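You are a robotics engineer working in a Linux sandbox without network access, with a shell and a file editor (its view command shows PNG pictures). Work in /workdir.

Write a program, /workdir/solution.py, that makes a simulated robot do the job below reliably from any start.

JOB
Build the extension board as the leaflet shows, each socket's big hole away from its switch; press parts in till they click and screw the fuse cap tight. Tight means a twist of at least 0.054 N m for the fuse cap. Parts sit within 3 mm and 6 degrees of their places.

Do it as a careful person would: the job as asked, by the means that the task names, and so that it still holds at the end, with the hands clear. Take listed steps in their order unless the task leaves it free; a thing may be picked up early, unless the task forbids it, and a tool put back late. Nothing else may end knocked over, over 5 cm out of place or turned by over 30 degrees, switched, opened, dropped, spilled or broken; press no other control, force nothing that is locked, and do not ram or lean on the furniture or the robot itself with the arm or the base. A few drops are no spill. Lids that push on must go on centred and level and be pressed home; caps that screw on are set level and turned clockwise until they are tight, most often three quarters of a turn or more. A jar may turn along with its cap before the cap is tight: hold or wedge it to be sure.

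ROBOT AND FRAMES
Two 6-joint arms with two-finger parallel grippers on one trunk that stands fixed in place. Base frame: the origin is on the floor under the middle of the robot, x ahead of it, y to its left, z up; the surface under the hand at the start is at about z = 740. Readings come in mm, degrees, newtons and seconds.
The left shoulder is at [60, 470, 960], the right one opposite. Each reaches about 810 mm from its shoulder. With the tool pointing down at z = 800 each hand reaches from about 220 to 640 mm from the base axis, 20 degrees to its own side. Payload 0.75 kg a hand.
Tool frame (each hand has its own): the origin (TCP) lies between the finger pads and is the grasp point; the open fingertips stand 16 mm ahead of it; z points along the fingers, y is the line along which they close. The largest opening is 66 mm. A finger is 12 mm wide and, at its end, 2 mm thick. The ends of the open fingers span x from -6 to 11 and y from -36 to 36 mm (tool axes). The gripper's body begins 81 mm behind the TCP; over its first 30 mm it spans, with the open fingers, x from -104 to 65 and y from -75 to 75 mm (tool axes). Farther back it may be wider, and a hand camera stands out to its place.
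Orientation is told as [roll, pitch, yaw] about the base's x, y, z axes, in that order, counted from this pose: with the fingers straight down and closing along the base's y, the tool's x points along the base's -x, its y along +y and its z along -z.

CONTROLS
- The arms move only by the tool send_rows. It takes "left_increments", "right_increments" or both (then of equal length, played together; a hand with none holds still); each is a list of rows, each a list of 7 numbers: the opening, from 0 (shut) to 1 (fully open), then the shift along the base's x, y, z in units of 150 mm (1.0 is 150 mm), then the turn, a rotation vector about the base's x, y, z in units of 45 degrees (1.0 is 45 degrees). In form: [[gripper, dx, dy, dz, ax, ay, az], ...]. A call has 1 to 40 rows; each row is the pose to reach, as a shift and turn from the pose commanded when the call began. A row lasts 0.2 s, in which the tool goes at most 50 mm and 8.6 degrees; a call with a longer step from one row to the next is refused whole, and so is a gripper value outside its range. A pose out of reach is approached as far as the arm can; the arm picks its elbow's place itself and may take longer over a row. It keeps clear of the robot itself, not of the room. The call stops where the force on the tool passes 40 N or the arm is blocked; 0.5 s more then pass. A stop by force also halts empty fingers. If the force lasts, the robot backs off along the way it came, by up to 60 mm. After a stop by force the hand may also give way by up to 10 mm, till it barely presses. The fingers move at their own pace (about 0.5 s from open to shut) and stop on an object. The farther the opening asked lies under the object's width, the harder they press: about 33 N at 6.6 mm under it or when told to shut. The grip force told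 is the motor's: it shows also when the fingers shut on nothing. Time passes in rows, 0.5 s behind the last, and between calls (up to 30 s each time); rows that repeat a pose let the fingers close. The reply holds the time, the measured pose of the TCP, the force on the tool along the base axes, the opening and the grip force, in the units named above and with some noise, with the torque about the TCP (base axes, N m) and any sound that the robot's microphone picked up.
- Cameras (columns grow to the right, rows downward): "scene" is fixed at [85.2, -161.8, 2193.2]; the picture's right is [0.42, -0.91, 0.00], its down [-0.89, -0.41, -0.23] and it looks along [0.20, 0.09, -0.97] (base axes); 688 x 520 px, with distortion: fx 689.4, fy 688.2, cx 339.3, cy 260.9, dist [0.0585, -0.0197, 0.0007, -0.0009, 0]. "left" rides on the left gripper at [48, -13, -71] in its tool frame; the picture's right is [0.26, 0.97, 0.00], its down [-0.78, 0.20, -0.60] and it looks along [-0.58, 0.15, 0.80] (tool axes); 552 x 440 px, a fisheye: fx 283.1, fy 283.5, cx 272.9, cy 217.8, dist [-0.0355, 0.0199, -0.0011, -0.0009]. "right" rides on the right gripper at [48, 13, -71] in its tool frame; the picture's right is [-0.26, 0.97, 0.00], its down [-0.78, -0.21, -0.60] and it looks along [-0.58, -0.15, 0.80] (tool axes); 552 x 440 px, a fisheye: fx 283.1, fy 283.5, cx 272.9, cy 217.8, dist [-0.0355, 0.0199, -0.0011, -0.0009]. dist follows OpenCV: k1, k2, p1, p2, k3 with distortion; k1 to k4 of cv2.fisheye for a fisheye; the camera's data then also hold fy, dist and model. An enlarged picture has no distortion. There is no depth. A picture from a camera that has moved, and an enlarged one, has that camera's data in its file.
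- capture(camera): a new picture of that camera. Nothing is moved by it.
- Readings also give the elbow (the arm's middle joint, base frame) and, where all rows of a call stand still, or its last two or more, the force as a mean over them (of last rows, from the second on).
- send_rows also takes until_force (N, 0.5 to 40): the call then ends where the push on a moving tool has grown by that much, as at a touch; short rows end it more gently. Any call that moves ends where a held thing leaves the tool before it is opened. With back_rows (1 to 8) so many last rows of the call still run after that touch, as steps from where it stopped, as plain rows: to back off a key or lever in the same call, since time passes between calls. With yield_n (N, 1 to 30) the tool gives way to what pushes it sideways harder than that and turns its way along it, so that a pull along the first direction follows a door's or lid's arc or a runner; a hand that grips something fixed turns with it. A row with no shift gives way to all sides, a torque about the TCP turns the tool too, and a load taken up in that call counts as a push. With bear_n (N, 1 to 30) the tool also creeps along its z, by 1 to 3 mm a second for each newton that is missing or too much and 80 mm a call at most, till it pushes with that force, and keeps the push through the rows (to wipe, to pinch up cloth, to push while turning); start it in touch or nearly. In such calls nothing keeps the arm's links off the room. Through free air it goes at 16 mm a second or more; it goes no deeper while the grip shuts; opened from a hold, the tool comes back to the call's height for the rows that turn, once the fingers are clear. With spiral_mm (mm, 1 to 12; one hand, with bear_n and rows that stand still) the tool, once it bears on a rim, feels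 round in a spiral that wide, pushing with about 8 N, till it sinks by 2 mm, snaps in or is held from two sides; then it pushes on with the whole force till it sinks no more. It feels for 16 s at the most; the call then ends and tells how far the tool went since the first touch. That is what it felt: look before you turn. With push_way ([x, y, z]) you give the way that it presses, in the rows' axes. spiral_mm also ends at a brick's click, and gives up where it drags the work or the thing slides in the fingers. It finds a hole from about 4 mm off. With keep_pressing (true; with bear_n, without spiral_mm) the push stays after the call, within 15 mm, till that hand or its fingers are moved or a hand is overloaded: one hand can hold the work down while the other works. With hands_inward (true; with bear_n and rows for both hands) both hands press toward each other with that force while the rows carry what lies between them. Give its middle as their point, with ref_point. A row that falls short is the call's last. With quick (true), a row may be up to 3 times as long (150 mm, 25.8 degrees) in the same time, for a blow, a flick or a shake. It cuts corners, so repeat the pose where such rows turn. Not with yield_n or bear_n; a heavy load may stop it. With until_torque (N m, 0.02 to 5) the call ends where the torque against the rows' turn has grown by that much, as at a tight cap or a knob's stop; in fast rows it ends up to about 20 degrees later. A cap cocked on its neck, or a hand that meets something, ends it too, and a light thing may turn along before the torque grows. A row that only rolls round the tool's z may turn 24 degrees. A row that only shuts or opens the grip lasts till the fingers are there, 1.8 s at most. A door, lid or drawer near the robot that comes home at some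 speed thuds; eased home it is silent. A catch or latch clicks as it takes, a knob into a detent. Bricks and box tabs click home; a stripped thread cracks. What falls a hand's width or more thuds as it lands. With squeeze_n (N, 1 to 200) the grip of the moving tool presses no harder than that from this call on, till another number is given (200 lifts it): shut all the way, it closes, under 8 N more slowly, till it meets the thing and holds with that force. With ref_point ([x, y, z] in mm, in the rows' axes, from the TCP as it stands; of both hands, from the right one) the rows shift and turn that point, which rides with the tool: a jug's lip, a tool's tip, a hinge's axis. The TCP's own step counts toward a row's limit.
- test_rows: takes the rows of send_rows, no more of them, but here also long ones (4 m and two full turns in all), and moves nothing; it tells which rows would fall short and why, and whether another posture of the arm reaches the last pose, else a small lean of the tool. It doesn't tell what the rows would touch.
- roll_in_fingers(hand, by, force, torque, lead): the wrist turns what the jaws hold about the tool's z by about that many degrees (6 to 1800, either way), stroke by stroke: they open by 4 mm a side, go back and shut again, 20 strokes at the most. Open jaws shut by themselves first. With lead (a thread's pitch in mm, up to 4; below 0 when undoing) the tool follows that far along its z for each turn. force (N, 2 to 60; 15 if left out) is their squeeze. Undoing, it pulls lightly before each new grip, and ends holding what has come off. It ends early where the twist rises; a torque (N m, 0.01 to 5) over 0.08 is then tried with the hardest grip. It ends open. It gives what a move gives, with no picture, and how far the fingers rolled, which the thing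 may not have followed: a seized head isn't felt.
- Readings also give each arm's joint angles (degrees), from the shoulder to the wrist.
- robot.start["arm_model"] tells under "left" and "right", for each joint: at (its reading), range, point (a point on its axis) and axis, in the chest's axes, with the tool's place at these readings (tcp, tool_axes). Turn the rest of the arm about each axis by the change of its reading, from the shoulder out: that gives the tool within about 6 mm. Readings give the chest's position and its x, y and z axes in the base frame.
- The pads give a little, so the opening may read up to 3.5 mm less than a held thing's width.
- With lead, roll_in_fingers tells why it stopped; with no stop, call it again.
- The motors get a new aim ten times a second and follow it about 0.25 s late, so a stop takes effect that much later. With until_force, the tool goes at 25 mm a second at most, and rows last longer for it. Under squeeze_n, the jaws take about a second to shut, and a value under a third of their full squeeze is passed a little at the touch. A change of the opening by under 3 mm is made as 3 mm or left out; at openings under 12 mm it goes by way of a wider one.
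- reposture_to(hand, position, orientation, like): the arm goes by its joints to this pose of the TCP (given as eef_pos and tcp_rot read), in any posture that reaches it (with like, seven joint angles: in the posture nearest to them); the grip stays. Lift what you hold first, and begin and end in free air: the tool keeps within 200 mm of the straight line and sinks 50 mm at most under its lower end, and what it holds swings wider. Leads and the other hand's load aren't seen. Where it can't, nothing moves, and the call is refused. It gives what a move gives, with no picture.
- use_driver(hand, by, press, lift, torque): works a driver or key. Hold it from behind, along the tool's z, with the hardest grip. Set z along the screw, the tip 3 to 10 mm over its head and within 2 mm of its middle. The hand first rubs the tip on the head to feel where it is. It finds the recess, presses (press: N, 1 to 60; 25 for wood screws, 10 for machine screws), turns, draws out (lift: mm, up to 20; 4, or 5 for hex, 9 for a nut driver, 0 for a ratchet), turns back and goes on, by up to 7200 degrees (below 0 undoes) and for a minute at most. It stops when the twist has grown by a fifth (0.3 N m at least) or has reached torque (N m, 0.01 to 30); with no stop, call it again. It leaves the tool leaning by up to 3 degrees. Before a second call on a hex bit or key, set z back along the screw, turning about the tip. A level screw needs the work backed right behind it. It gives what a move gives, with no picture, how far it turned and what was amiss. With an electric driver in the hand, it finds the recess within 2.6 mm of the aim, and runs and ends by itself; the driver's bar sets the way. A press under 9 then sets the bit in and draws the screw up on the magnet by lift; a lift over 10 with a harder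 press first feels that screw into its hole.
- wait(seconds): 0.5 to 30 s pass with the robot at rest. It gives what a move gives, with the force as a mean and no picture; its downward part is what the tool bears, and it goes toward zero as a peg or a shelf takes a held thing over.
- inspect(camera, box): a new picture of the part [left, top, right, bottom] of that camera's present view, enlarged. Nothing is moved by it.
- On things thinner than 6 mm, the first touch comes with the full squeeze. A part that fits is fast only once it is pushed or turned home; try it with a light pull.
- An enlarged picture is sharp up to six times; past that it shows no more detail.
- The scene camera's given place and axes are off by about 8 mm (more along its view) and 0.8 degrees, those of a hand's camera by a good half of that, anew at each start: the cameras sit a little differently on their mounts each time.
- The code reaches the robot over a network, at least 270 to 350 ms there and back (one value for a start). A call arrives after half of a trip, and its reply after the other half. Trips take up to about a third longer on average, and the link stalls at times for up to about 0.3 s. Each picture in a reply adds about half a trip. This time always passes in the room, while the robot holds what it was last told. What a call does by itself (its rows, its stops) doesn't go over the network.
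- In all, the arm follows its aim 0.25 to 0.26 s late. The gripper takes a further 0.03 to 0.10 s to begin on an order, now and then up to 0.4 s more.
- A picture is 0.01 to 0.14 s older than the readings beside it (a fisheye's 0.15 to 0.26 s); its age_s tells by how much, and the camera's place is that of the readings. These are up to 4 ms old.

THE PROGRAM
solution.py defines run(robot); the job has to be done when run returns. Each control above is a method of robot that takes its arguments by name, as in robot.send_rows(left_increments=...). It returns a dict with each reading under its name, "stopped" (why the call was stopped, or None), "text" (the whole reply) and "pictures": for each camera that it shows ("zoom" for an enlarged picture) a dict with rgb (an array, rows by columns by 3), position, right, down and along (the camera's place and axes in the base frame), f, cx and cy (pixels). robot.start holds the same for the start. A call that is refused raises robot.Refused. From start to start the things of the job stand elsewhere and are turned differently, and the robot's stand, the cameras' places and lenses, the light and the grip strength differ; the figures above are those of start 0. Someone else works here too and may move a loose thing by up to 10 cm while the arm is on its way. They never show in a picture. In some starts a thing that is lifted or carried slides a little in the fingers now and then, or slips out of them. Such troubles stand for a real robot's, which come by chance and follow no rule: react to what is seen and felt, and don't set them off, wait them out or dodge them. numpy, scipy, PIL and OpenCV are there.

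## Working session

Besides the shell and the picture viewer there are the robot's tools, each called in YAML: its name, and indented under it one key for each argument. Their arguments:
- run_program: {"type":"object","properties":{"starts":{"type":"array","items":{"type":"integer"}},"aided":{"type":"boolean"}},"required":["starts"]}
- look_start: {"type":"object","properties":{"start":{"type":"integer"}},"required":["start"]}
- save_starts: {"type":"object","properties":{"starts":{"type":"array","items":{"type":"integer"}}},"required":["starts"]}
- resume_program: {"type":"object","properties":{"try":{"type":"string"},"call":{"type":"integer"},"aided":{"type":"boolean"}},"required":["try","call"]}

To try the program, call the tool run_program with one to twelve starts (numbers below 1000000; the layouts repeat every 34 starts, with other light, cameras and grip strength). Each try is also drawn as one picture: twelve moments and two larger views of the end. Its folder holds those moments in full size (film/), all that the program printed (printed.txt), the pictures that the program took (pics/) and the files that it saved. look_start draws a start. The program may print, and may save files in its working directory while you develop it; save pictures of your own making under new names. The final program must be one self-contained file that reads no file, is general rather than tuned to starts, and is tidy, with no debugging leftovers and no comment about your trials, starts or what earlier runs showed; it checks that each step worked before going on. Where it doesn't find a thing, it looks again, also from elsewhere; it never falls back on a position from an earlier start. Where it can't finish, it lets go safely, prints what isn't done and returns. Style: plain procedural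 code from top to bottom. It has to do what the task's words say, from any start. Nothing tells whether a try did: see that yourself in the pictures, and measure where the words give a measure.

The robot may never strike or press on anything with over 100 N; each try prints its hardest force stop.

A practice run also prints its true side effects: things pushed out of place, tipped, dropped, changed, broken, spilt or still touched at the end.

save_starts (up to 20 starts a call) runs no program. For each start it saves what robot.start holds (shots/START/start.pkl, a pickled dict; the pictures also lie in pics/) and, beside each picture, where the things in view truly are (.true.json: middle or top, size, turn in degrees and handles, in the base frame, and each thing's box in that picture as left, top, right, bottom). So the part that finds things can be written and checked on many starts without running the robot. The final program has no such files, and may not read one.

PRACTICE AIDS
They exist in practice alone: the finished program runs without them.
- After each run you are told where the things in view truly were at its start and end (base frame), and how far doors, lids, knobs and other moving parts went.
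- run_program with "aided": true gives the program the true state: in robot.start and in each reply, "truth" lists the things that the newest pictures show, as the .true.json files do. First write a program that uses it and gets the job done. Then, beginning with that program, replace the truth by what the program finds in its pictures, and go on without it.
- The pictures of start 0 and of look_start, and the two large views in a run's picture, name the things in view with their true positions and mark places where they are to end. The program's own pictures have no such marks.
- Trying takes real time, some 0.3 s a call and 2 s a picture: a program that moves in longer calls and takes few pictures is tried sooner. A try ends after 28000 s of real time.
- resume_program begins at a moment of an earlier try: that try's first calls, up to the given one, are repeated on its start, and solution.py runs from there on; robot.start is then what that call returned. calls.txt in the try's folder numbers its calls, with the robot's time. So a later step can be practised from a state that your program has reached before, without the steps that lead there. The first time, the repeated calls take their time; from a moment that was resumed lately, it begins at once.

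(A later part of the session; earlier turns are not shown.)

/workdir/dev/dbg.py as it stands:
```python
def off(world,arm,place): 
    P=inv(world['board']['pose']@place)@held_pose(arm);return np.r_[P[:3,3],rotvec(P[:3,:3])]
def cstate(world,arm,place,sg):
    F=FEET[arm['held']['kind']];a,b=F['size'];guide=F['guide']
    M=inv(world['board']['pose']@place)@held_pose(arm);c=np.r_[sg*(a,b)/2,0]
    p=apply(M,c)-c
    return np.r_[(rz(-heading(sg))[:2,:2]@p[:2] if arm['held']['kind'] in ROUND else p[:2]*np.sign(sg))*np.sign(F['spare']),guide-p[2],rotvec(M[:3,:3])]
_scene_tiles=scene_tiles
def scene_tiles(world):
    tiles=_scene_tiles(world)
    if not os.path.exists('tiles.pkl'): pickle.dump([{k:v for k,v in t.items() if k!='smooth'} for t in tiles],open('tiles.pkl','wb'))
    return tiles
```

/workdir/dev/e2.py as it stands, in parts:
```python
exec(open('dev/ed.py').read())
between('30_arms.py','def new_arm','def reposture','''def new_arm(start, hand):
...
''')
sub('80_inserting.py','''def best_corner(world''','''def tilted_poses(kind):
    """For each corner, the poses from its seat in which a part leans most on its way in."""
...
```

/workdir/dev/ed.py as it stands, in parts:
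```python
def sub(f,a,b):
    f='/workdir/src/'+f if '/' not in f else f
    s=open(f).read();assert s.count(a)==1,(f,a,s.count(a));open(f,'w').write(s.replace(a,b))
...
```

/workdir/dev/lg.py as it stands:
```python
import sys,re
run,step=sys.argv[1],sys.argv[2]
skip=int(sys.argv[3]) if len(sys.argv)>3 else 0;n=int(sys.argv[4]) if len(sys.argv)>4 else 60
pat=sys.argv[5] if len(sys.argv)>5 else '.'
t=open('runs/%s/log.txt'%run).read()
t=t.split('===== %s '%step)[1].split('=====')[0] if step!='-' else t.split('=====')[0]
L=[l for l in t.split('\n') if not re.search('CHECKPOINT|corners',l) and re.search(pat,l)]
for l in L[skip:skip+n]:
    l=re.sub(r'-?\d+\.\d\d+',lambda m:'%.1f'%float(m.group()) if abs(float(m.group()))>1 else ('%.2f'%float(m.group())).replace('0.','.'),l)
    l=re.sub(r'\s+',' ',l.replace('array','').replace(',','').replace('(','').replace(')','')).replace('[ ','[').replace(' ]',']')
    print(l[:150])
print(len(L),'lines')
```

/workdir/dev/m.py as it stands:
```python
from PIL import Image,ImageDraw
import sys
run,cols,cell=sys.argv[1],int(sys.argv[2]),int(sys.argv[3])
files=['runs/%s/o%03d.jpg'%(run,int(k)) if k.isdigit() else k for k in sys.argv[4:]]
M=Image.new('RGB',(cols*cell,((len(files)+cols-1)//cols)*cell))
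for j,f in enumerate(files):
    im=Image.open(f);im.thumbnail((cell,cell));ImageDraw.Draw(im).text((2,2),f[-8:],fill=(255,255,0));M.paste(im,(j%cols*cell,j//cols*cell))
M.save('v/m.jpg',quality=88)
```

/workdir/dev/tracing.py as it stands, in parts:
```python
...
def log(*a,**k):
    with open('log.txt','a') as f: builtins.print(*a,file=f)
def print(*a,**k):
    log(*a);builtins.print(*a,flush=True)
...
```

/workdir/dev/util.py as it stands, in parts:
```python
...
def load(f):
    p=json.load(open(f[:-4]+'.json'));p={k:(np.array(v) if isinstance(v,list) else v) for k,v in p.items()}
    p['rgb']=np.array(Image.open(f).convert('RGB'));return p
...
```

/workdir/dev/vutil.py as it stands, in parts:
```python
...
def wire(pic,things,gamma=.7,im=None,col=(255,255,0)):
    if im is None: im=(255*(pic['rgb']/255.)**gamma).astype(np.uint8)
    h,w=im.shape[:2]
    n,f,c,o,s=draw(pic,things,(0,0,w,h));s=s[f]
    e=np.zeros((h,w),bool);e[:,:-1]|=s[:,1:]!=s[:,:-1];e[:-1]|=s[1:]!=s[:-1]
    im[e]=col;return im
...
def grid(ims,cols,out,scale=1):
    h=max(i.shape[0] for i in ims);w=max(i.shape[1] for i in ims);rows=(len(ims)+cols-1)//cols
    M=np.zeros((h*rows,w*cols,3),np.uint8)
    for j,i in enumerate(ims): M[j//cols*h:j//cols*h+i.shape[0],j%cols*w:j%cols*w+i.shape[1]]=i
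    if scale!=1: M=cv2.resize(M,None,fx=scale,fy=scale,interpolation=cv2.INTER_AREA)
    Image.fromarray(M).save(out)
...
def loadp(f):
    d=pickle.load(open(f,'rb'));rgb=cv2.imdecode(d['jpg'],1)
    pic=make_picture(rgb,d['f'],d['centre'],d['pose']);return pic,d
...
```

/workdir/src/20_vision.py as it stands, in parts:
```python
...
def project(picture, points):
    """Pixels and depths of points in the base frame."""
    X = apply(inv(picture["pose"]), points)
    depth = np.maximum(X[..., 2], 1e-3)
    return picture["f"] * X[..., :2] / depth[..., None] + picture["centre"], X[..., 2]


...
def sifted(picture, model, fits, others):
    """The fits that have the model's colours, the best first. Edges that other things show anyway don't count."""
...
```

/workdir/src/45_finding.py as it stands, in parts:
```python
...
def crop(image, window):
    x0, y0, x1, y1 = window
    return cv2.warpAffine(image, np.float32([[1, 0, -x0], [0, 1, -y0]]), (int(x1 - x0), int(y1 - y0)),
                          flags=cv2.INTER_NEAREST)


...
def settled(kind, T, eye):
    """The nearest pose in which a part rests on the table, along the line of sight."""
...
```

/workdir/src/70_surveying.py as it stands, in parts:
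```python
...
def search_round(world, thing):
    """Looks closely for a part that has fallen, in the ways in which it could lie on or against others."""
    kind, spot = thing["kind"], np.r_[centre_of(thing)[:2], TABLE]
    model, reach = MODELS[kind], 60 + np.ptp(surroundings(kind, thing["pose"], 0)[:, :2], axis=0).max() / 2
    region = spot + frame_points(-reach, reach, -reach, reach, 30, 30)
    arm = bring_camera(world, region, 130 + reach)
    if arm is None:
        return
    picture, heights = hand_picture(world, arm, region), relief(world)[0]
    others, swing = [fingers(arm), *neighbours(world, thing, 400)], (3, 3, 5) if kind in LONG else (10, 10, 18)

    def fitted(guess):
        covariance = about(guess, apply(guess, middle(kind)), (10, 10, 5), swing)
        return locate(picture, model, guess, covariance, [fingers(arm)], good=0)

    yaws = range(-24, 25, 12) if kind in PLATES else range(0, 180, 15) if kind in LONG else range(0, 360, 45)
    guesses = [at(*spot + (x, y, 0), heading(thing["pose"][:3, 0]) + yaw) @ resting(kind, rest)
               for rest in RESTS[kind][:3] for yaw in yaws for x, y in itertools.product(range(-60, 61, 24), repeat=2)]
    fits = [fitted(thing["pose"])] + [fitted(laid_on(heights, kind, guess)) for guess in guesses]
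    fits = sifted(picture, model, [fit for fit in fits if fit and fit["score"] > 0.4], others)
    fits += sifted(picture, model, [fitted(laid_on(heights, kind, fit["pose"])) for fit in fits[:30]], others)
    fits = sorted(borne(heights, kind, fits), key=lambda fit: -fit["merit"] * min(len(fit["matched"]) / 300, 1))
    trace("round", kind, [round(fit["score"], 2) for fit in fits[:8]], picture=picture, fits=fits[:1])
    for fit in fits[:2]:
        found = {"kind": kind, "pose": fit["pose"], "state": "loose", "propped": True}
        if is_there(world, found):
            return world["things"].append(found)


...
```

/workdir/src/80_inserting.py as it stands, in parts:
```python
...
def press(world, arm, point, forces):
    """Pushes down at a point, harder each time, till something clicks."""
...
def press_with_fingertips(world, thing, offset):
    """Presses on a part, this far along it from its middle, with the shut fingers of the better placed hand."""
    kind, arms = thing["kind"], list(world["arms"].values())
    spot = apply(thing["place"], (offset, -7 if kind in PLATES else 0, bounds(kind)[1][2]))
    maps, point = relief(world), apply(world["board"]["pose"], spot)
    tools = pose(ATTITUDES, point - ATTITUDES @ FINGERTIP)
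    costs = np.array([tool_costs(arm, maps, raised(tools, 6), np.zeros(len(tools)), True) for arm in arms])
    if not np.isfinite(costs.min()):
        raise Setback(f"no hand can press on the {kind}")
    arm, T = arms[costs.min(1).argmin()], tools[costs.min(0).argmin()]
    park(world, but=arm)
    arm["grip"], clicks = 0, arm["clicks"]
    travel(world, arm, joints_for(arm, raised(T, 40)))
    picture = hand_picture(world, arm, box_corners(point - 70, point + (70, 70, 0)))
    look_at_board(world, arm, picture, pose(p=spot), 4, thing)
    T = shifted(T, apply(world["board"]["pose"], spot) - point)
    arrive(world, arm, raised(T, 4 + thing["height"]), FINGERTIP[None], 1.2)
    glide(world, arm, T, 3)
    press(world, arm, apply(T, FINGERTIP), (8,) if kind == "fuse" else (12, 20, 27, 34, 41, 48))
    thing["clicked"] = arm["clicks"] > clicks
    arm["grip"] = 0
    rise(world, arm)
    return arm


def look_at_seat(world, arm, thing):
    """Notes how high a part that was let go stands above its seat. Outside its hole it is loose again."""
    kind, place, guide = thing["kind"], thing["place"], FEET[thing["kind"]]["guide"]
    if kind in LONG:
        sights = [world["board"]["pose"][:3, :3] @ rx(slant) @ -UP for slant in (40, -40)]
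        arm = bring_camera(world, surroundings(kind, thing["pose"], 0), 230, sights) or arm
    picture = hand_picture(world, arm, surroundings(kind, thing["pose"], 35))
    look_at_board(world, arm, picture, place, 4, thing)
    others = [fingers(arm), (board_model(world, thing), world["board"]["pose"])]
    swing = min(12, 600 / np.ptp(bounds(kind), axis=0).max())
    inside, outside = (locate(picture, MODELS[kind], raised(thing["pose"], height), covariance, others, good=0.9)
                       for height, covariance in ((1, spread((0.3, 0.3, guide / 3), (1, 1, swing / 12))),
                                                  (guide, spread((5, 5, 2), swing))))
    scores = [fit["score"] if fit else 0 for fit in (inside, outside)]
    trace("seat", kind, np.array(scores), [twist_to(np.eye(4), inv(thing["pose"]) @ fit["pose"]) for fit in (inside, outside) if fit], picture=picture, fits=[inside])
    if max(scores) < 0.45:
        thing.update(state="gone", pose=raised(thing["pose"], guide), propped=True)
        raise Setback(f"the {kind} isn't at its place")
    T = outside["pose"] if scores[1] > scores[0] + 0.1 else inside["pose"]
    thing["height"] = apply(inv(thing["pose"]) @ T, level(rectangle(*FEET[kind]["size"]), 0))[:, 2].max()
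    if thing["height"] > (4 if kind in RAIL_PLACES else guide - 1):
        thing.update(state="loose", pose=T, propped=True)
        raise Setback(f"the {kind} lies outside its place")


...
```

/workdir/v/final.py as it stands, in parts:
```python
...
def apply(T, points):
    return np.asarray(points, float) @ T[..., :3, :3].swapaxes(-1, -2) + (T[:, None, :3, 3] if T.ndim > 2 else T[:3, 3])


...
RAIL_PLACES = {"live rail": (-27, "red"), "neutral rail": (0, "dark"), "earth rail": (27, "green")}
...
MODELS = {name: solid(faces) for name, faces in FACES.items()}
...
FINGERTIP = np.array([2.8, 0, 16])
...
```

View /workdir/v/m.jpg

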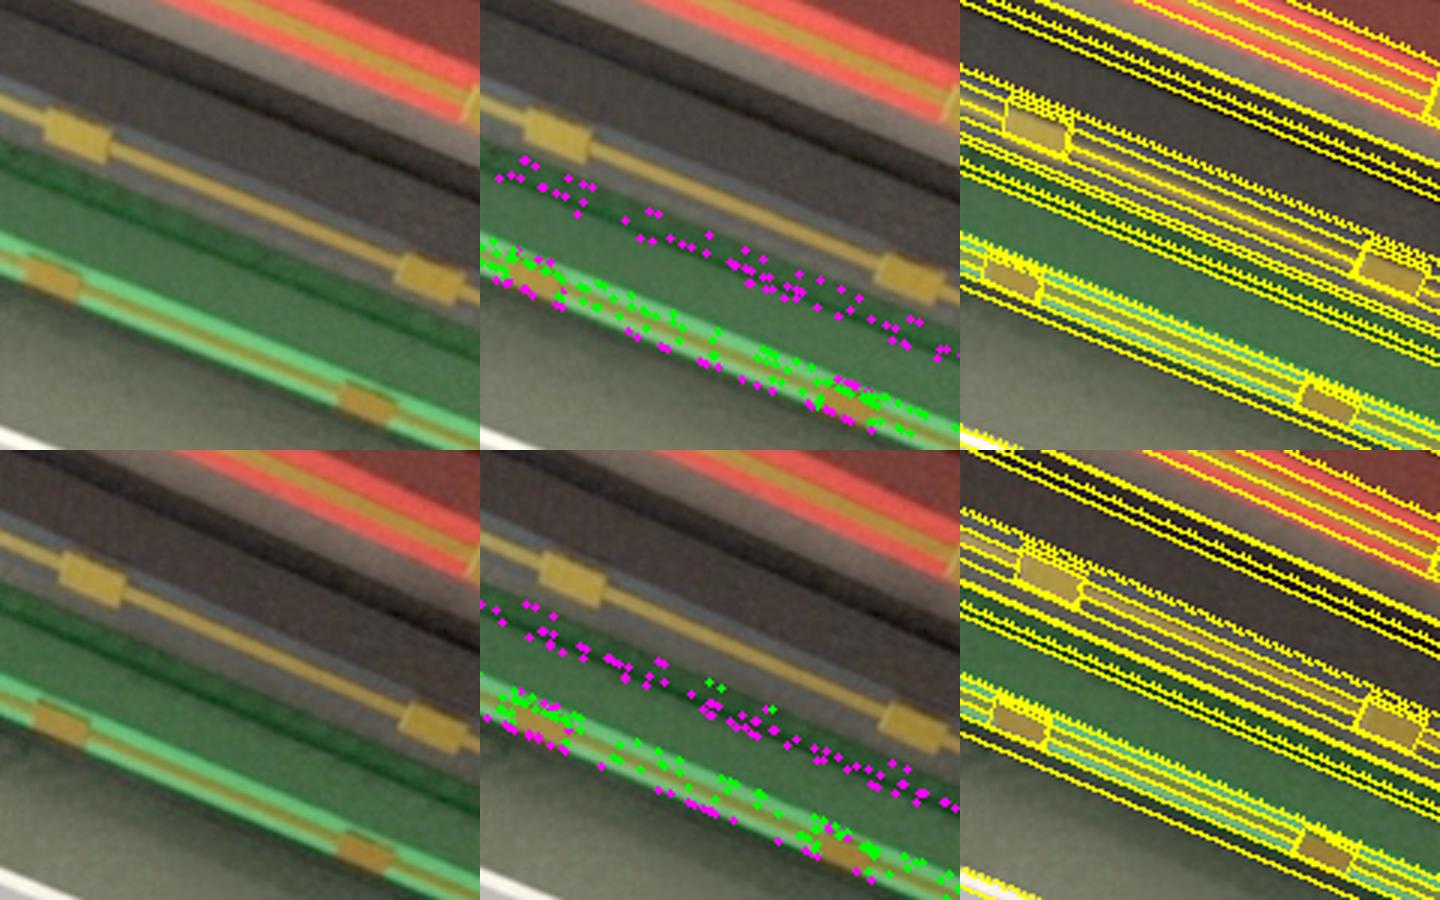

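```bash
cd /workdir && python3 - <<'EOF'
import re,glob,collections,numpy as np
R=collections.defaultdict(list)
for f in sorted(glob.glob('runs/06[245]_*/log.txt')):
    for l in open(f):
        m=re.match(r'\[\d+\] seat ([a-z ]+) \[([\d. ]+)\]',l)
        if m: R[m.group(1)].append([float(x) for x in m.group(2).split()])
for k,v in R.items():
    v=np.array(v);print(k,len(v),'inside',np.percentile(v[:,0],[0,10,50]).round(2),'out-in',np.sort(v[:,1]-v[:,0])[-6:].round(2))
EOF
cat runs/06[245]_*/log.txt | grep -E "^Setback" | sed -E 's/(live|neutral|earth) rail/rail/; s/: the force.*//' | sort | uniq -c | sort -rn | head -40; grep -h -B3 "force on the tool passed" runs/06[45]_*/log.txt | grep -c "passed"; for f in runs/06[45]_*/log.txt; do awk '/=====/{s=$0} /force on the tool passed/{print s}' $f; done | sed -E 's/.*===== [0-9]+ //' | sort | uniq -c
```

```text
live rail 27 inside [0.51 0.77 0.91] out-in [0.   0.   0.02 0.02 0.03 0.06]
neutral rail 27 inside [0.51 0.6  0.66] out-in [0.05 0.05 0.08 0.09 0.1  0.1 ]
earth rail 36 inside [0.48 0.5  0.55] out-in [0.13 0.14 0.14 0.14 0.2  0.2 ]
cover 26 inside [0.85 0.88 0.92] out-in [0.02 0.02 0.03 0.04 0.04 0.06]
fuse 28 inside [0.76 0.78 0.82] out-in [-0.14 -0.12 -0.08 -0.08 -0.06  0.05]
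cap 121 inside [0.25 0.7  0.77] out-in [0.09 0.09 0.09 0.1  0.1  0.11]
surge guard 5 inside [0.77 0.81 0.94] out-in [0.   0.02 0.03 0.08 0.22]
socket 1 inside [1. 1. 1.] out-in [-0.06]
switch 6 inside [0.99 1.   1.  ] out-in [-0.24 -0.17 -0.16 -0.15 -0.15 -0.14]
lamp 1 inside [0.8 0.8 0.8] out-in [-0.18]
     13 Setback: no hand can get at the rail.
      9 Setback: the fuse isn't where it was.
      8 Setback: no hand can get at the holder.
      5 Setback: the frame doesn't come into a good grip.
      5 Setback: the fingers haven't shut on the cap.
      4 Setback: the rail isn't where it was.
      3 Setback: the switch isn't where it was.
      3 Setback: the socket has slid in the fingers.
      3 Setback: the cover doesn't go in.
      3 Setback: the arm can't tilt the switch into its place.
      2 Setback: the switch has slid in the fingers.
      2 Setback: the socket has slipped out of the fingers.
      2 Setback: the rail lies outside its place.
      2 Setback: the left camera's views of the shell don't agree.
      2 Setback: the lamp isn't where it was.
      2 Setback: the cover has slipped out of the fingers.
      2 Setback: the cap has slid in the fingers.
      1 Setback: the surge guard lies outside its place.
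      1 Setback: the surge guard has slid in the fingers.
      1 Setback: the socket isn't where it was.
      1 Setback: the rail has slipped out of the fingers.
      1 Setback: the rail doesn't go in.
      1 Setback: the holder isn't where it was.
      1 Setback: the frame isn't where it was.
      1 Setback: the frame has slipped out of the fingers.
      1 Setback: the frame has slid in the fingers.
      1 Setback: the fingers haven't shut on the holder.
      1 Setback: the fingers don't get down round the switch.
      1 Setback: the fingers don't get down round the socket.
      1 Setback: the fingers don't get down round the frame.
      1 Setback: the cover has slid in the fingers.
      1 Setback: the charger isn't where it was.
      1 Setback: the cap isn't where it was.
      1 Setback: the cap isn't at its place.
      1 Setback: the cap has slipped out of the fingers.
      1 Setback: no cap is to be found.
11
      1 charger 
      8 earth rail 
      2 switch 
```

```bash
cd /workdir && python3 - <<'EOF'
exec(open('dev/ed.py').read())
sub('80_inserting.py','if max(scores) < 0.45:','if max(scores) < 0.4:')
sub('80_inserting.py','''    T = outside["pose"] if scores[1] > scores[0] + 0.1 else inside["pose"]
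''','''    T = outside["pose"] if scores[1] > scores[0] + (0.25 if kind in RAIL_PLACES else 0.1) else inside["pose"]
''')
sub('80_inserting.py','''    press(world, arm, apply(T, FINGERTIP), (8,) if kind == "fuse" else (12, 20, 27, 34, 41, 48))
''','''    forces = (8,) if kind == "fuse" else (12, 20) if kind in RAIL_PLACES else (12, 20, 27, 34, 41, 48)
    press(world, arm, apply(T, FINGERTIP), forces)
''')
sub('70_surveying.py','''    fits = sifted(picture, model, [fit for fit in fits if fit and fit["score"] > 0.4], others)
''','''    fits = sifted(picture, model, [fit for fit in fits if fit and fit["score"] > 0.4], others)
''')
EOF
awk 'length>120 && !/trace\(/ {print FILENAME": "FNR}' src/*.py; python3 dev/undef.py | grep -v unused
grep -l "surge guard lies outside" runs/06*/log.txt; grep -B12 -A12 "surge guard lies outside" runs/06[245]*/log.txt | cut -d- -f2- | sed -E 's/array//g; s/ +/ /g' | cut -c1-170
cat > dev/which.py <<'EOF'
RESUME=('065_start47','cal');FIRST,LAST=0,2
DROPS={'live rail':[('table',57,110),('table',57,70)],'neutral rail':[('table',57,90)],'earth rail':[('board',55,60)]}
EOF
./build.sh dev/dbg.py dev/r_rail.py dev/which.py
```

```text
never used: ['TUNE', '_', 'grasps_of', 'rail_faces', 'run', 'sys', 'time']
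runs/064_start42/log.txt
[251] stage [-2.71 0.13 4.42 4.3 -9.1 1.34] [-5.6 -2.7 4.8] 
[252] stage [-0.56 0.98 3.75 -0.12 -0.49 0.51] [-8.4 -8.7 7.6] 
[253] stage [-0.88 0.98 3.75 -0.04 -0.28 0.63] [-5.7 -8.1 8.5] 
[256] in hand surge guard [0.96 0.62 0.68] [-2.98 0.04 0.96 0.3 -8.56 0.12] #68
[256] board 0.73 [ 0.25 -0.33 -0.38 -0.09 0.13 -0.04] #69
[256] in? 2.6 [ 2. -0.12 2.4 -0.21 -0.68 1.04] 
[256] TRIES surge guard 2 
[258] press 12 [-0.29 1.18 1.57 -0.36 -0.59 0.59] [ 0.5 1.9 19.8] 
[259] press 20 [-0.18 0.02 -0.35 -1.44 -1.59 1.16] [ 5.7 9.5 24. ] 
[260] press 27 [-0.53 -0.94 -1.13 -2.15 -1.58 0.54] [ 7.4 12. 32.4] 
[264] board 0.78 [ 0.53 0.14 0.14 0.05 0.05 -0.08] #70
[264] seat surge guard [0.77 0.99] [([ 0.24, -0.15, -3.09, 0.71, 0.35, 0.54]), ([ 5.88, -0.05, 4.38, -0.36, -18.72, 1.02])] #71
runs/064_start42/log.txt:Setback: the surge guard lies outside its place.
[276] look surge guard 0.91 [-0.52 0.39 -0.44 1.25 0.47 0.19] #72
[276] plan surge guard left True 0.7 40 50 [419.13 60.08 750.08] [418.87 53.89 746.11] tilts [5, 15] 
[278] look surge guard 0.99 [-0.26 0.41 -0.4 -0.77 -0.17 -0.39] #73
[282] at grasp [-0.35 0.59 -0.6 0.34 0.05 0.05] [-2.9 3.6 1.7] 
[283] shut 38.8 40 [-0.14 0.5 -0.91 0.42 -0.06 0.04] [-4.7 5.3 2.5] 
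[285] in hand surge guard [0.35 0.86 0.8 ] [-0.44 -0.06 -0.01 -0.1 -0.04 0.14] #74
[287] in hand surge guard [0.82 0.88 0.85] [-0.12 0.11 -0.33 0.01 0.69 0.44] #75
[287] board 0.71 [-0.86 0.55 -0.18 0.19 0.03 -0.18] #76
CHECKPOINT above3 287
[287] corners [28.31 4.97 5.28 1.02] [-0. 20. 13. 20.] [6. 4. 4. 6.] [18. 9. 9. 19.] 
[289] in hand surge guard [0.75 0.71 0.65] [-0.12 0.11 -0.33 0.01 0.69 0.44] #77
[289] board 0.75 [0.05 0.05 0.23 0.15 0.18 0.1 ] #78
```

resume_program:
  try: "065_start47"
  call: 124

```text
start 47: the program ran to its end; ended at 2683 s after 651 calls; force stops 0; side effects: none; picture: runs/069_start47/film.png
truly, at the start (base frame, mm): board shell middle [445.0, 57.0, 757.0], turned -91.0 degrees; earth rail middle [369.0, 437.0, 748.0], turned 93.0 degrees; neutral rail middle [312.0, 446.0, 748.0], turned 80.0 degrees; live rail middle [243.0, 396.0, 748.0], turned -90.0 degrees; surge guard middle [276.0, -333.0, 748.0], turned 137.0 degrees; grid frame middle [527.0, 412.0, 746.0], turned -94.0 degrees; socket module middle [313.0, 229.0, 754.0], turned -14.0 degrees; switch module middle [412.0, -248.0, 751.0], turned 15.0 degrees; socket module middle [342.0, 125.0, 754.0], turned -76.0 degrees; switch module middle [277.0, -429.0, 751.0], turned -77.0 degrees; socket module middle [271.0, 116.0, 754.0], turned 160.0 degrees; switch module middle [343.0, -248.0, 751.0], turned 179.0 degrees; socket module middle [370.0, -127.0, 754.0], turned 7.0 degrees; switch module middle [411.0, -352.0, 751.0], turned -134.0 degrees; charging module middle [321.0, 25.0, 751.0], turned 20.0 degrees; pilot lamp middle [420.0, 231.0, 747.0], turned -63.0 degrees
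truly, at the end (base frame, mm): board shell middle [454.0, 66.0, 757.0], turned -90.0 degrees; earth rail middle [500.0, 47.0, 754.0], turned -90.0 degrees; neutral rail middle [454.0, 46.0, 754.0], turned 90.0 degrees; live rail middle [427.0, 46.0, 754.0], turned -90.0 degrees; cartridge fuse middle [559.0, 110.0, 760.0], turned -101.0 degrees; surge guard middle [276.0, -333.0, 748.0], turned 137.0 degrees; grid frame middle [527.0, 412.0, 746.0], turned -94.0 degrees; socket module middle [313.0, 229.0, 754.0], turned -14.0 degrees; switch module middle [412.0, -248.0, 751.0], turned 15.0 degrees; socket module middle [342.0, 125.0, 754.0], turned -76.0 degrees; switch module middle [277.0, -429.0, 751.0], turned -77.0 degrees; socket module middle [271.0, 116.0, 754.0], turned 160.0 degrees; switch module middle [343.0, -248.0, 751.0], turned 179.0 degrees; socket module middle [370.0, -127.0, 754.0], turned 7.0 degrees; switch module middle [411.0, -352.0, 751.0], turned -134.0 degrees; charging module middle [321.0, 25.0, 751.0], turned 20.0 degrees
Setback: test: let go of the live rail.
Setback: the live rail has slipped out of the fingers.
Setback: test: let go of the live rail.
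Setback: the fingers don't get down round the live rail.
Setback: the fingers don't get down round the live rail.
Setback: the fingers haven't shut on the live rail.
Setback: test: let go of the neutral rail.
Setback: the right arm was stopped: out of reach.
Setback: the right arm was stopped: out of reach.
Setback: the neutral rail isn't where it was.
Setback: the right arm was stopped: out of reach.
Setback: test: let go of the earth rail.
Setback: no hand can get at the earth rail.
Setback: no hand can get at the earth rail.
Setback: the earth rail isn't where it was.
Setback: the earth rail isn't where it was.
Setback: the earth rail isn't where it was.
Setback: the fingers haven't shut on the earth rail.
Setback: the earth rail isn't where it was.
not done earth rail
```

```bash
cd /workdir && for s in 0 1 2; do python3 dev/lg.py 069_start47 $s 0 80 'plan|look|shut|Setback|found|round|ROBOT|put down|TRIES|at grasp' | grep -v "in hand" | sed -E 's/(live|neutral|earth) rail //' | cut -c1-110; done
```

```text
[124] plan left True 6.7 7.7 18 [222.1 432.9 740.] [393.6 64.8 746.] tilts [5 5] 
[128] look .68 [-1.1 -8.0 1.1 .14 .02 -.26] #1
[131] at grasp [0.9 .77 .21 .17 -.23 .48] [0.8 -0.4 3.3] 
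[132] shut 6.8 7.7 [.73 .74 .01 -0.1 .09 0.2] [0. -0.4 6.7] 
Setback: test: let go of the live rail.
[149] found {'live rail': 1} ['live rail' [516. -5.] 0.8] #5
[151] look 0.9 [3.1 2.0 -.74 -0. -.67 .61] #6
[151] plan right False 3.3 15.3 28 [518.8 -2.9 745.2] [518.8 -2.9 745.2] tilts [20 20] 
[154] look .91 [-1.5 -1.2 -2.8 .17 -.85 -.03] #7
[156] at grasp [.73 .65 .24 -0. -.23 -.19] [-5.6 -4.3 3.2] 
[157] shut 15.1 15.3 [.43 .75 .05 .01 -.23 .11] [-8.1 -4.3 3.] 
[158] ROBOT send_rows stopped in row 6 right hand: the held thing left the tool; the commanded pose is now the
Setback: the has slipped out of the fingers.
[169] found {'live rail': 1} ['live rail' [512. -8.] .77] #8
[171] look 0.9 [3.2 1.4 -.86 .02 -.72 .81] #9
[171] plan right False 3.3 15.3 36 [514.8 -6.7 745.1] [514.8 -6.7 745.1] tilts [15 15] 
[174] look .89 [-1.2 -.09 -2.2 -.07 -.85 .06] #10
[177] at grasp [-2.0 -.97 -0.3 -.14 .43 -0.1] [-9.2 -6.5 4.4] 
[178] shut 15.1 15.3 [-1.4 -.08 -.73 -0. .26 -.15] [-6.2 -4.8 3.1] 
[188] shut 7.5 7.7 [1.2 1.2 -.29 .15 -.41 -0.6] [-2.4 3.8 -0.2] 
[196] put down [1.5 -.22 2.8 .31 -.27 -.22] [-2.2 0.4 12.] 
[199] plan left True 1.0 7.7 18 [405.3 414.2 740.] [392.9 64.9 746.1] tilts [0 0] 
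[201] look .85 [2.7 -.34 .55 .02 0.1 .09] #14
[203] at grasp [1.5 0.5 1.2 -.36 .17 -.12] [1.6 -0.7 2.4] 
[204] shut 6.8 7.7 [.98 1.1 .17 -.01 .13 .49] [-0.9 -0.3 6.] 
Setback: test: let go of the live rail.
[222] found {'live rail': 1} ['live rail' [397. 313.] .98] #18
[224] look .89 [-1.2 -1.8 -1.6 -1.1 0.2 .59] #19
[224] plan left False 1.3 15.3 35 [396.1 311.5 744.4] [396.1 311.5 744.4] tilts [9 9] 
[227] look .81 [-.12 .52 -5.3 -0.9 -1.6 -.41] #20
[229] at grasp [.23 1.1 4.7 .43 .21 -.24] [-6.9 2.6 17.] 
Setback: the fingers don't get down round the live rail.
[241] look .92 [.08 -.12 -.61 -.07 .01 -0.] #21
[241] plan left False 1.3 15.3 35 [396.2 311.4 743.8] [396.2 311.4 743.8] tilts [9 9] 
[244] look .85 [-.49 .79 -4.6 -.85 -1.6 -.44] #22
[247] at grasp [1.0 .73 4.2 -0.1 .03 .21] [-2.6 0.5 14.2] 
Setback: the fingers don't get down round the live rail.
[259] look .93 [.11 .04 -.15 -0.2 .41 -0.] #23
[259] plan left False 1.3 15.3 35 [396.3 311.4 743.6] [396.3 311.4 743.6] tilts [8 8] 
[262] look .79 [-.36 .02 -2.8 .03 -1.6 -.32] #24
[265] at grasp [-.35 1.1 2.7 .51 .08 .04] [-4.3 0.9 12.4] 
[266] shut 16.4 15.3 [-1.7 -1.7 1.3 .33 .17 -.35] [-2.6 -0.2 9.9] 
[276] shut 0.0 7.7 [1.0 -.28 -1.1 -.28 .08 -.24] [-4.5 -2.5 0.4] 
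Setback: the fingers haven't shut on the live rail.
[284] put down [2.0 .83 -1.1 .44 -.06 .16] [-3.9 2. 3.3] 
[298] look .93 [2.2 1.7 2.2 -.61 .23 1.1] #28
[298] plan left False 1.2 15.3 35 [398.2 313.1 743.0] [398.2 313.1 743.0] tilts [8 8] 
[301] look .79 [.06 -.04 -3.0 0.5 -.78 -.74] #29
[303] at grasp [1.2 0.4 2.1 .41 0.2 .18] [-2.9 0. 9.5] 
[304] shut 16.4 15.3 [.48 -0.2 1.1 .32 .24 .09] [-1.1 0.2 8.1] 
[316] shut 7.0 7.7 [-.91 2.5 2.2 .27 -.89 .88] [-2.1 -0.5 2.3] 
[324] put down [1.9 2.0 7.7 .73 -.43 .09] [-2.6 -7.5 19.2] 
[327] plan left True 1.2 7.7 18 [276.7 -67.3 740.] [393.8 64.4 746.0] tilts [10 10] 
[330] look .85 [2.1 5.4 1.1 -.01 .18 .52] #33
[332] at grasp [.61 -.15 .73 0.1 -.13 .06] [0.7 -1.4 2.] 
[333] shut 6.8 7.7 [0.6 .03 .24 .05 -.04 -.06] [-0.6 -0.2 5.7] 
[354] TRIES 1 
57 lines
[362] plan left True 2.4 7.7 18 [292.5 482.6 740.] [426.7 67.5 746.3] tilts [10 10] 
[364] look .87 [-2.1 -8. .85 .21 -.01 0.1] #41
[367] at grasp [.64 -.14 .08 .02 -0.4 .31] [1.5 0.1 2.1] 
[368] shut 6.8 7.7 [.33 -.14 -.21 .03 -0.3 .29] [-0.2 -0.6 6.3] 
Setback: test: let go of the neutral rail.
[387] found {'neutral rail': 1} ['neutral rail' [274. 422.] .77] #45
[389] look .88 [4.5 2.2 9.4 -32.5 92.9 .01] #46
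[389] plan left False 1.0 12.0 24 [278.0 424.4 755.3] [278.0 424.4 755.3] tilts [10 10] 
[391] look .92 [-6.4 -8.2 -11.4 32. -91.8 .38] #47
[391] plan left False 1.4 15.3 35 [271.6 416.2 743.9] [271.6 416.2 743.9] tilts [16 16] 
[393] look 0.9 [.78 -1.4 -1.7 .39 -.91 .06] #48
[396] at grasp [-.62 0.8 1.1 .08 -.04 .21] [-1.2 0.6 7.2] 
[397] shut 16.4 15.3 [-.99 .52 0.3 .17 -0. .01] [-2.3 0.6 8.5] 
[403] ROBOT send_rows right hand out of reach approached as far as the arm can: row 9 row 9: the arm would mee
Setback: the right arm was stopped: out of reach.
[408] put down [2.3 -0.4 2.8 .54 -.56 .02] [-6.7 2.5 21.9] 
[424] look .88 [5.4 1.5 1.5 -1. .57 -.49] #52
[424] plan left False 1.4 15.3 35 [277.8 416.3 743.7] [277.8 416.3 743.7] tilts [16 16] 
[426] look .91 [0.8 -2.0 -2.7 .24 -.69 -.14] #53
[429] at grasp [-.61 1.4 1.8 .43 -.32 -.08] [-3.6 0.7 14.3] 
[430] shut 16.4 15.3 [-2.5 -.17 .21 .53 -.06 -.34] [-4.1 -0.3 11.5] 
[436] ROBOT send_rows right hand out of reach approached as far as the arm can: row 9 row 9: the arm would mee
Setback: the right arm was stopped: out of reach.
[441] put down [2.8 -.52 3.0 .36 -.63 0.2] [-7.4 2.3 21.3] 
[457] look .87 [5.2 1.2 2.2 -.35 .61 .52] #57
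[457] plan left False 1.4 15.3 35 [283.8 415.6 743.3] [283.8 415.6 743.3] tilts [16 16] 
[459] look .53 [-20.2 69.5 -6.5 27.2 -77.8 1.9] #58
Setback: the isn't where it was.
[471] look .86 [-0.2 0.3 .48 -.47 -.08 -.01] #59
[471] plan left False 1.4 15.3 35 [283.6 415.9 743.8] [283.6 415.9 743.8] tilts [15 15] 
[473] look 0.9 [1.4 -2.2 -3.0 .51 -.14 -0.2] #60
[475] at grasp [1.3 .78 2.1 .23 -.18 .22] [-3.4 1.5 12.6] 
[476] shut 16.4 15.3 [-.52 -.91 1.1 .37 -.01 -.06] [-2.4 0.6 10.] 
[482] ROBOT send_rows right hand out of reach approached as far as the arm can: row 9 row 9: the arm would mee
Setback: the right arm was stopped: out of reach.
[487] put down [1.8 1.4 2.5 .64 -.45 .36] [-5.3 2.9 21.5] 
[503] look .87 [11.7 7.7 7.9 -31.9 91.7 -1.7] #64
[503] plan left False 1.0 12.0 24 [296.7 421.4 748.7] [296.7 421.4 748.7] tilts [14 14] 
[505] look .91 [-6.7 -6.4 -7.7 32.5 -91.5 1.7] #65
[505] plan left False 1.1 15.3 27 [290.0 415.0 741.0] [290.0 415.0 741.0] tilts [16 16] 
[507] look .88 [.82 .08 -1.6 .12 -.15 .01] #66
[511] at grasp [-1.3 1.5 .89 .12 -.02 .38] [-1.6 1.6 7.1] 
[512] shut 16.4 15.3 [-2.3 .71 .11 .17 .11 0.2] [-1.4 -0.1 10.3] 
[521] shut 7.0 7.7 [.15 -.26 -.43 -.25 .64 -.78] [-2.5 -0.8 1.2] 
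[529] put down [0.8 1.4 3.4 .29 -0.6 .07] [-7.3 -5.8 9.3] 
[532] plan right True 1.9 7.7 18 [423.4 -129.1 740.] [427.0 67.0 746.3] tilts [20 20] 
[535] look .82 [1.1 .96 0.7 -.37 -.19 .05] #70
[538] at grasp [-2.8 -1.7 -3.0 -0.4 0.7 .08] [-6.9 -5.7 2.6] 
[539] shut 10.7 7.7 [-2.6 -1.4 -3.2 -.35 .61 .08] [-6.3 -4.3 1.8] 
[557] TRIES 1 
50 lines
[565] plan left True 1.6 7.7 18 [350.1 472.8 740.] [451.7 71.1 746.1] tilts [10 10] 
[568] look .74 [-1.9 -7.0 .46 .21 -.26 0.1] #78
[571] at grasp [0.2 .91 -.06 .11 -.27 .45] [1.4 -0.8 2.5] 
[572] shut 6.8 7.7 [.52 .94 -.29 .01 -.39 .04] [0.9 -0.1 6.1] 
Setback: test: let go of the earth rail.
[595] round [.78 .77 .72 0.7 .78 .72 .71 0.7] #82
[598] look .78 [8.5 -16.2 -10.4 4.4 84.1 4.0] #83
[598] plan left False 1.6 15.3 35 [474.6 64.2 783.3] [474.6 64.2 783.3] tilts [21 21] 
[601] look .81 [-12.6 1.7 -11.4 -6.7 -146.0 -5.0] #84
[601] plan left False 3.1 15.3 36 [461.9 65.9 771.9] [461.9 65.9 771.9] tilts [15 15] 
[603] look .79 [4.9 20.4 1.3 2.0 41.5 .51] #85
[603] plan left False 3.9 12.0 32 [466.8 86.3 773.1] [466.8 86.3 773.1] tilts [36 36] 
[605] look .89 [-.49 -5.1 -2.5 .72 47.7 -0.1] #86
Setback: no hand can get at the earth rail.
[617] look .81 [1.7 -10.0 -6.2 -2.3 -52.4 .49] #87
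[617] plan left False 6.6 12.0 33 [468.0 71.2 764.4] [468.0 71.2 764.4] tilts [25 25] 
[620] look .76 [2.4 .36 -2.2 2.7 49.8 -.07] #88
[620] plan left False 2.9 12.0 32 [470.4 71.5 762.2] [470.4 71.5 762.2] tilts [17 17] 
[622] look .95 [9.1 3.8 -7.7 2.5 71.7 .17] #89
[622] plan left False 1.3 15.3 35 [479.5 75.4 754.5] [479.5 75.4 754.5] tilts [9 9] 
[624] look .78 [-15.7 3.4 -.05 -5.7 -153.4 -.18] #90
[624] plan left False 3.0 15.3 36 [463.8 78.7 754.4] [463.8 78.7 754.4] tilts [13 13] 
[626] look .92 [15.0 -1.5 -3.0 5.7 156.8 -.27] #91
[626] plan left False 2.9 15.3 36 [478.8 77.2 751.4] [478.8 77.2 751.4] tilts [7 7] 
[628] look .94 [-1.3 2.9 3.4 -.83 -30.0 .11] #92
Setback: no hand can get at the earth rail.
[640] look .85 [-6.3 -7.2 6. -2.8 -34.7 .32] #93
[640] plan left False 5.0 12.0 32 [471.2 73.0 760.8] [471.2 73.0 760.8] tilts [28 28] 
[644] look .94 [7.6 3.9 -9.8 2.9 61.0 -1.1] #94
[644] plan right False 3.4 15.3 36 [478.8 76.8 751.0] [478.8 76.8 751.0] tilts [19 19] 
[647] look .55 [-11.8 -7.5 11.0 -4.8 -111.1 1.7] #95
Setback: the isn't where it was.
[659] look .83 [-7.6 -5.4 8.1 -1.4 -60.1 -.02] #96
[659] plan left False 4.7 12.0 32 [471.2 71.4 759.0] [471.2 71.4 759.0] tilts [19 19] 
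[662] look .92 [7.5 4.3 -6.2 3.1 59.3 .53] #97
[662] plan left False 2.9 15.3 36 [478.7 75.7 752.9] [478.7 75.7 752.9] tilts [4 4] 
[665] look .71 [-17.0 -2.0 6.1 -5.9 -143.2 -1.8] #98
[665] plan left False 6.2 15.3 36 [461.6 73.7 759.0] [461.6 73.7 759.0] tilts [13 13] 
[667] look .59 [10.4 -35.8 -11.8 -5.5 -152.8 -1.6] #99
[667] plan left True 7.1 7.7 18 [472. 38.0 747.1] [452.7 71.0 746.1] tilts [36 5] 
[669] look .52 [-2.1 -2.1 -3.8 .77 35.8 .52] #100
[669] plan left False 4.0 7.7 28 [469.9 35.9 743.3] [369.2 320.7 740.] tilts [15 15] 
[671] look 0.9 [-9.5 .19 14.9 4.7 117.2 2.3] #101
[671] plan left False 5.5 15.3 36 [460.4 36.0 758.2] [460.4 36.0 758.2] tilts [33 33] 
[673] look .86 [11.3 67.2 8.1 3.1 59.5 2.5] #102
[673] plan right False 2.3 12.0 32 [471.6 103.3 766.3] [471.6 103.3 766.3] tilts [23 23] 
[676] look .58 [4.2 -115.1 -10.8 3.9 99.1 5.6] #103
[676] plan right False 1.4 15.3 35 [475.8 -11.8 755.5] [475.8 -11.8 755.5] tilts [7 7] 
[679] look None None #104
Setback: the isn't where it was.
[695] round [.89 .92 .95 .91 0.9 .92 .89 .88] #105
[698] look .82 [-.95 0.9 3.5 1.5 14.9 -.52] #106
[698] plan left False 4.5 12.0 32 [470.4 72.0 764.1] [470.4 72.0 764.1] tilts [12 12] 
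[701] look .73 [-8.4 1.1 -8.8 -2.9 -76.8 1.9] #107
[701] plan left False 6.3 15.3 36 [462.0 73.2 755.3] [462.0 73.2 755.3] tilts [12 12] 
[703] look .91 [14.4 4.9 1.9 3.8 110.6 -1.8] #108
[703] plan right False 14.7 12.0 35 [495.6 73.2 757.2] [476.4 78.1 757.2] tilts [40 40] 
[707] look .95 [-5.3 -5.1 4.6 -1.2 -52.7 .39] #109
[707] plan right False 1.5 12.0 32 [471.0 73.0 761.8] [471.0 73.0 761.8] tilts [15 15] 
[710] look .61 [-8.2 -1.9 -11.0 -3.0 -67.9 .34] #110
Setback: the isn't where it was.
[722] look .83 [-2.8 .33 -.14 -1.9 -34.4 .19] #111
[722] plan right False 6.5 12.0 34 [468.2 73.3 761.6] [468.2 73.3 761.6] tilts [16 16] 
[725] look .88 [6.6 -1.6 2.3 4.3 101.8 -1.4] #112
[725] plan left False 6.1 15.3 36 [474.8 71.7 763.9] [474.8 71.7 763.9] tilts [9 9] 
[728] look .77 [-7.2 -2.2 .72 -2.6 -95.7 .06] #113
[728] plan right False 4.9 12.0 32 [467.6 69.5 764.6] [467.6 69.5 764.6] tilts [25 25] 
[732] look .68 [-5.4 3.7 -9.2 -1.5 -56.0 -.67] #114
[732] plan right False 1.7 15.3 35 [462.2 73.2 755.4] [462.2 73.2 755.4] tilts [21 21] 
[734] look .58 [4.2 -8.3 9.8 1.1 57.6 -.01] #115
[734] plan left False 6.2 12.0 33 [466.4 64.9 765.2] [466.4 64.9 765.2] tilts [14 14] 
[737] look 0.8 [.95 3.9 -1.8 1.9 -2.5 .44] #116
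[739] at grasp [-.21 1.3 -.51 .04 .07 .11] [-2.6 2.8 2.] 
[740] shut 17.4 12.0 [1.7 2.0 -.75 -.16 -.04 .22] [0.2 -0.6 5.3] 
[749] shut 0.0 15.3 [2.2 -2.4 -.53 -.09 .08 -.51] [-4. -6.7 1.5] 
Setback: the fingers haven't shut on the earth rail.
[756] put down [5.5 2.3 3.7 -.69 -.33 .86] [3.3 -2.2 4.4] 
[770] look .75 [7.2 2.5 -.39 .86 33.4 1.9] #120
[770] plan left False 1.2 12.0 32 [474.5 71.2 763.] [474.5 71.2 763.] tilts [3 3] 
[773] look .45 [9.2 -2.8 -10.2 1.8 98.3 3.4] #121
81 lines
```

```bash
cd /workdir && grep "out of reach" runs/069_start47/log.txt | head -2 | cut -c1-400; grep -nE "^\[(27[0-6]|39[89]|40[0-3])\]" runs/069_start47/log.txt | sed -E 's/array//g; s/ +/ /g' | cut -c1-170; python3 dev/m.py 069_start47 4 380 20 25 26 50
```

```text
[403] ROBOT send_rows right hand out of reach, approached as far as the arm can: row 9 (row 9: the arm would meet the other arm; short by 25.0 mm and 5.0 degrees)
Setback: the right arm was stopped: out of reach.
58:[271] in hand live rail [0.49 0.46 0.68] [ 0.15 3.57 10.47 -0.18 2.97 -0.73] #26
59:[276] shut 0.0 7.7 [ 1.01 -0.28 -1.13 -0.28 0.08 -0.24] [-4.5 -2.5 0.4] 
118:[399] in hand neutral rail [0.24 0.59 0.56] [-1.86 2.89 5.98 0.47 -3.57 0.13] #49
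119:[402] in hand neutral rail [0.21 0.6 0.75] [-6.64 3.41 10.95 0.52 -0.23 0.19] #50
120:[403] ROBOT send_rows right hand out of reach, approached as far as the arm can: row 9 (row 9: the arm would meet the other arm; short by 25.0 mm and 5.0 degrees)
```

View /workdir/v/m.jpg

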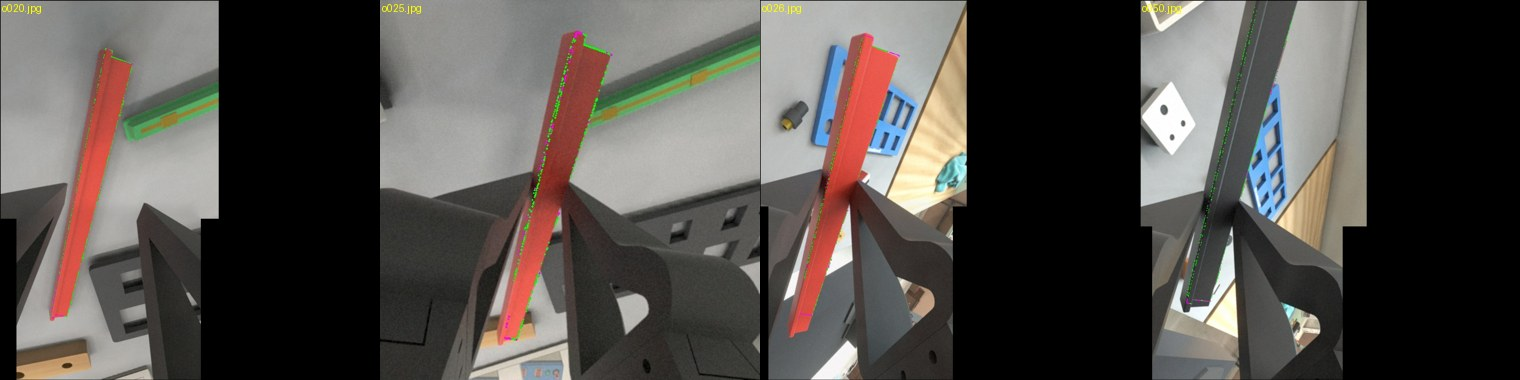

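```bash
cd /workdir && cat > dev/t_x.py <<'EOF'
exec(open('/workdir/dev/vutil.py').read())
ims=[]
for k in (20,22,29,21,19):
    pic,d=loadp('runs/069_start47/p%03d.pkl'%k);kind=d['tag'][1]
    P=loadp('runs/069_start47/p%03d.pkl'%(19 if k<25 else 28))[1]['fits'][0]
    T=settled(kind,P,pic['pose'][:3,3])
    for end in (1,-1):
        c=project(pic,apply(T,[(end*95,0,8)]))[0][0].astype(int);r=int(18*pic['f']/project(pic,apply(T,[(end*95,0,8)]))[1][0])
        if r<25 and k<21 or k>=21 and r<20: continue
        for im in ((255*(pic['rgb']/255.)**.7).astype(np.uint8),wire(pic,[(MODELS[kind],T)])):
            ims.append(cv2.resize(crop(im,(c[0]-r,c[1]-r,c[0]+r,c[1]+r)),(250,250),interpolation=cv2.INTER_CUBIC))
grid(ims,6,'v/m.jpg')
EOF
python3 dev/t_x.py; python3 - <<'EOF'
import json,glob
for t in json.load(open(glob.glob('/workdir/shots/0/pics/*scene*.true.json')[0])):
    if 'rail' in str(t): print(t)
EOF
```

```text
(no output)
```

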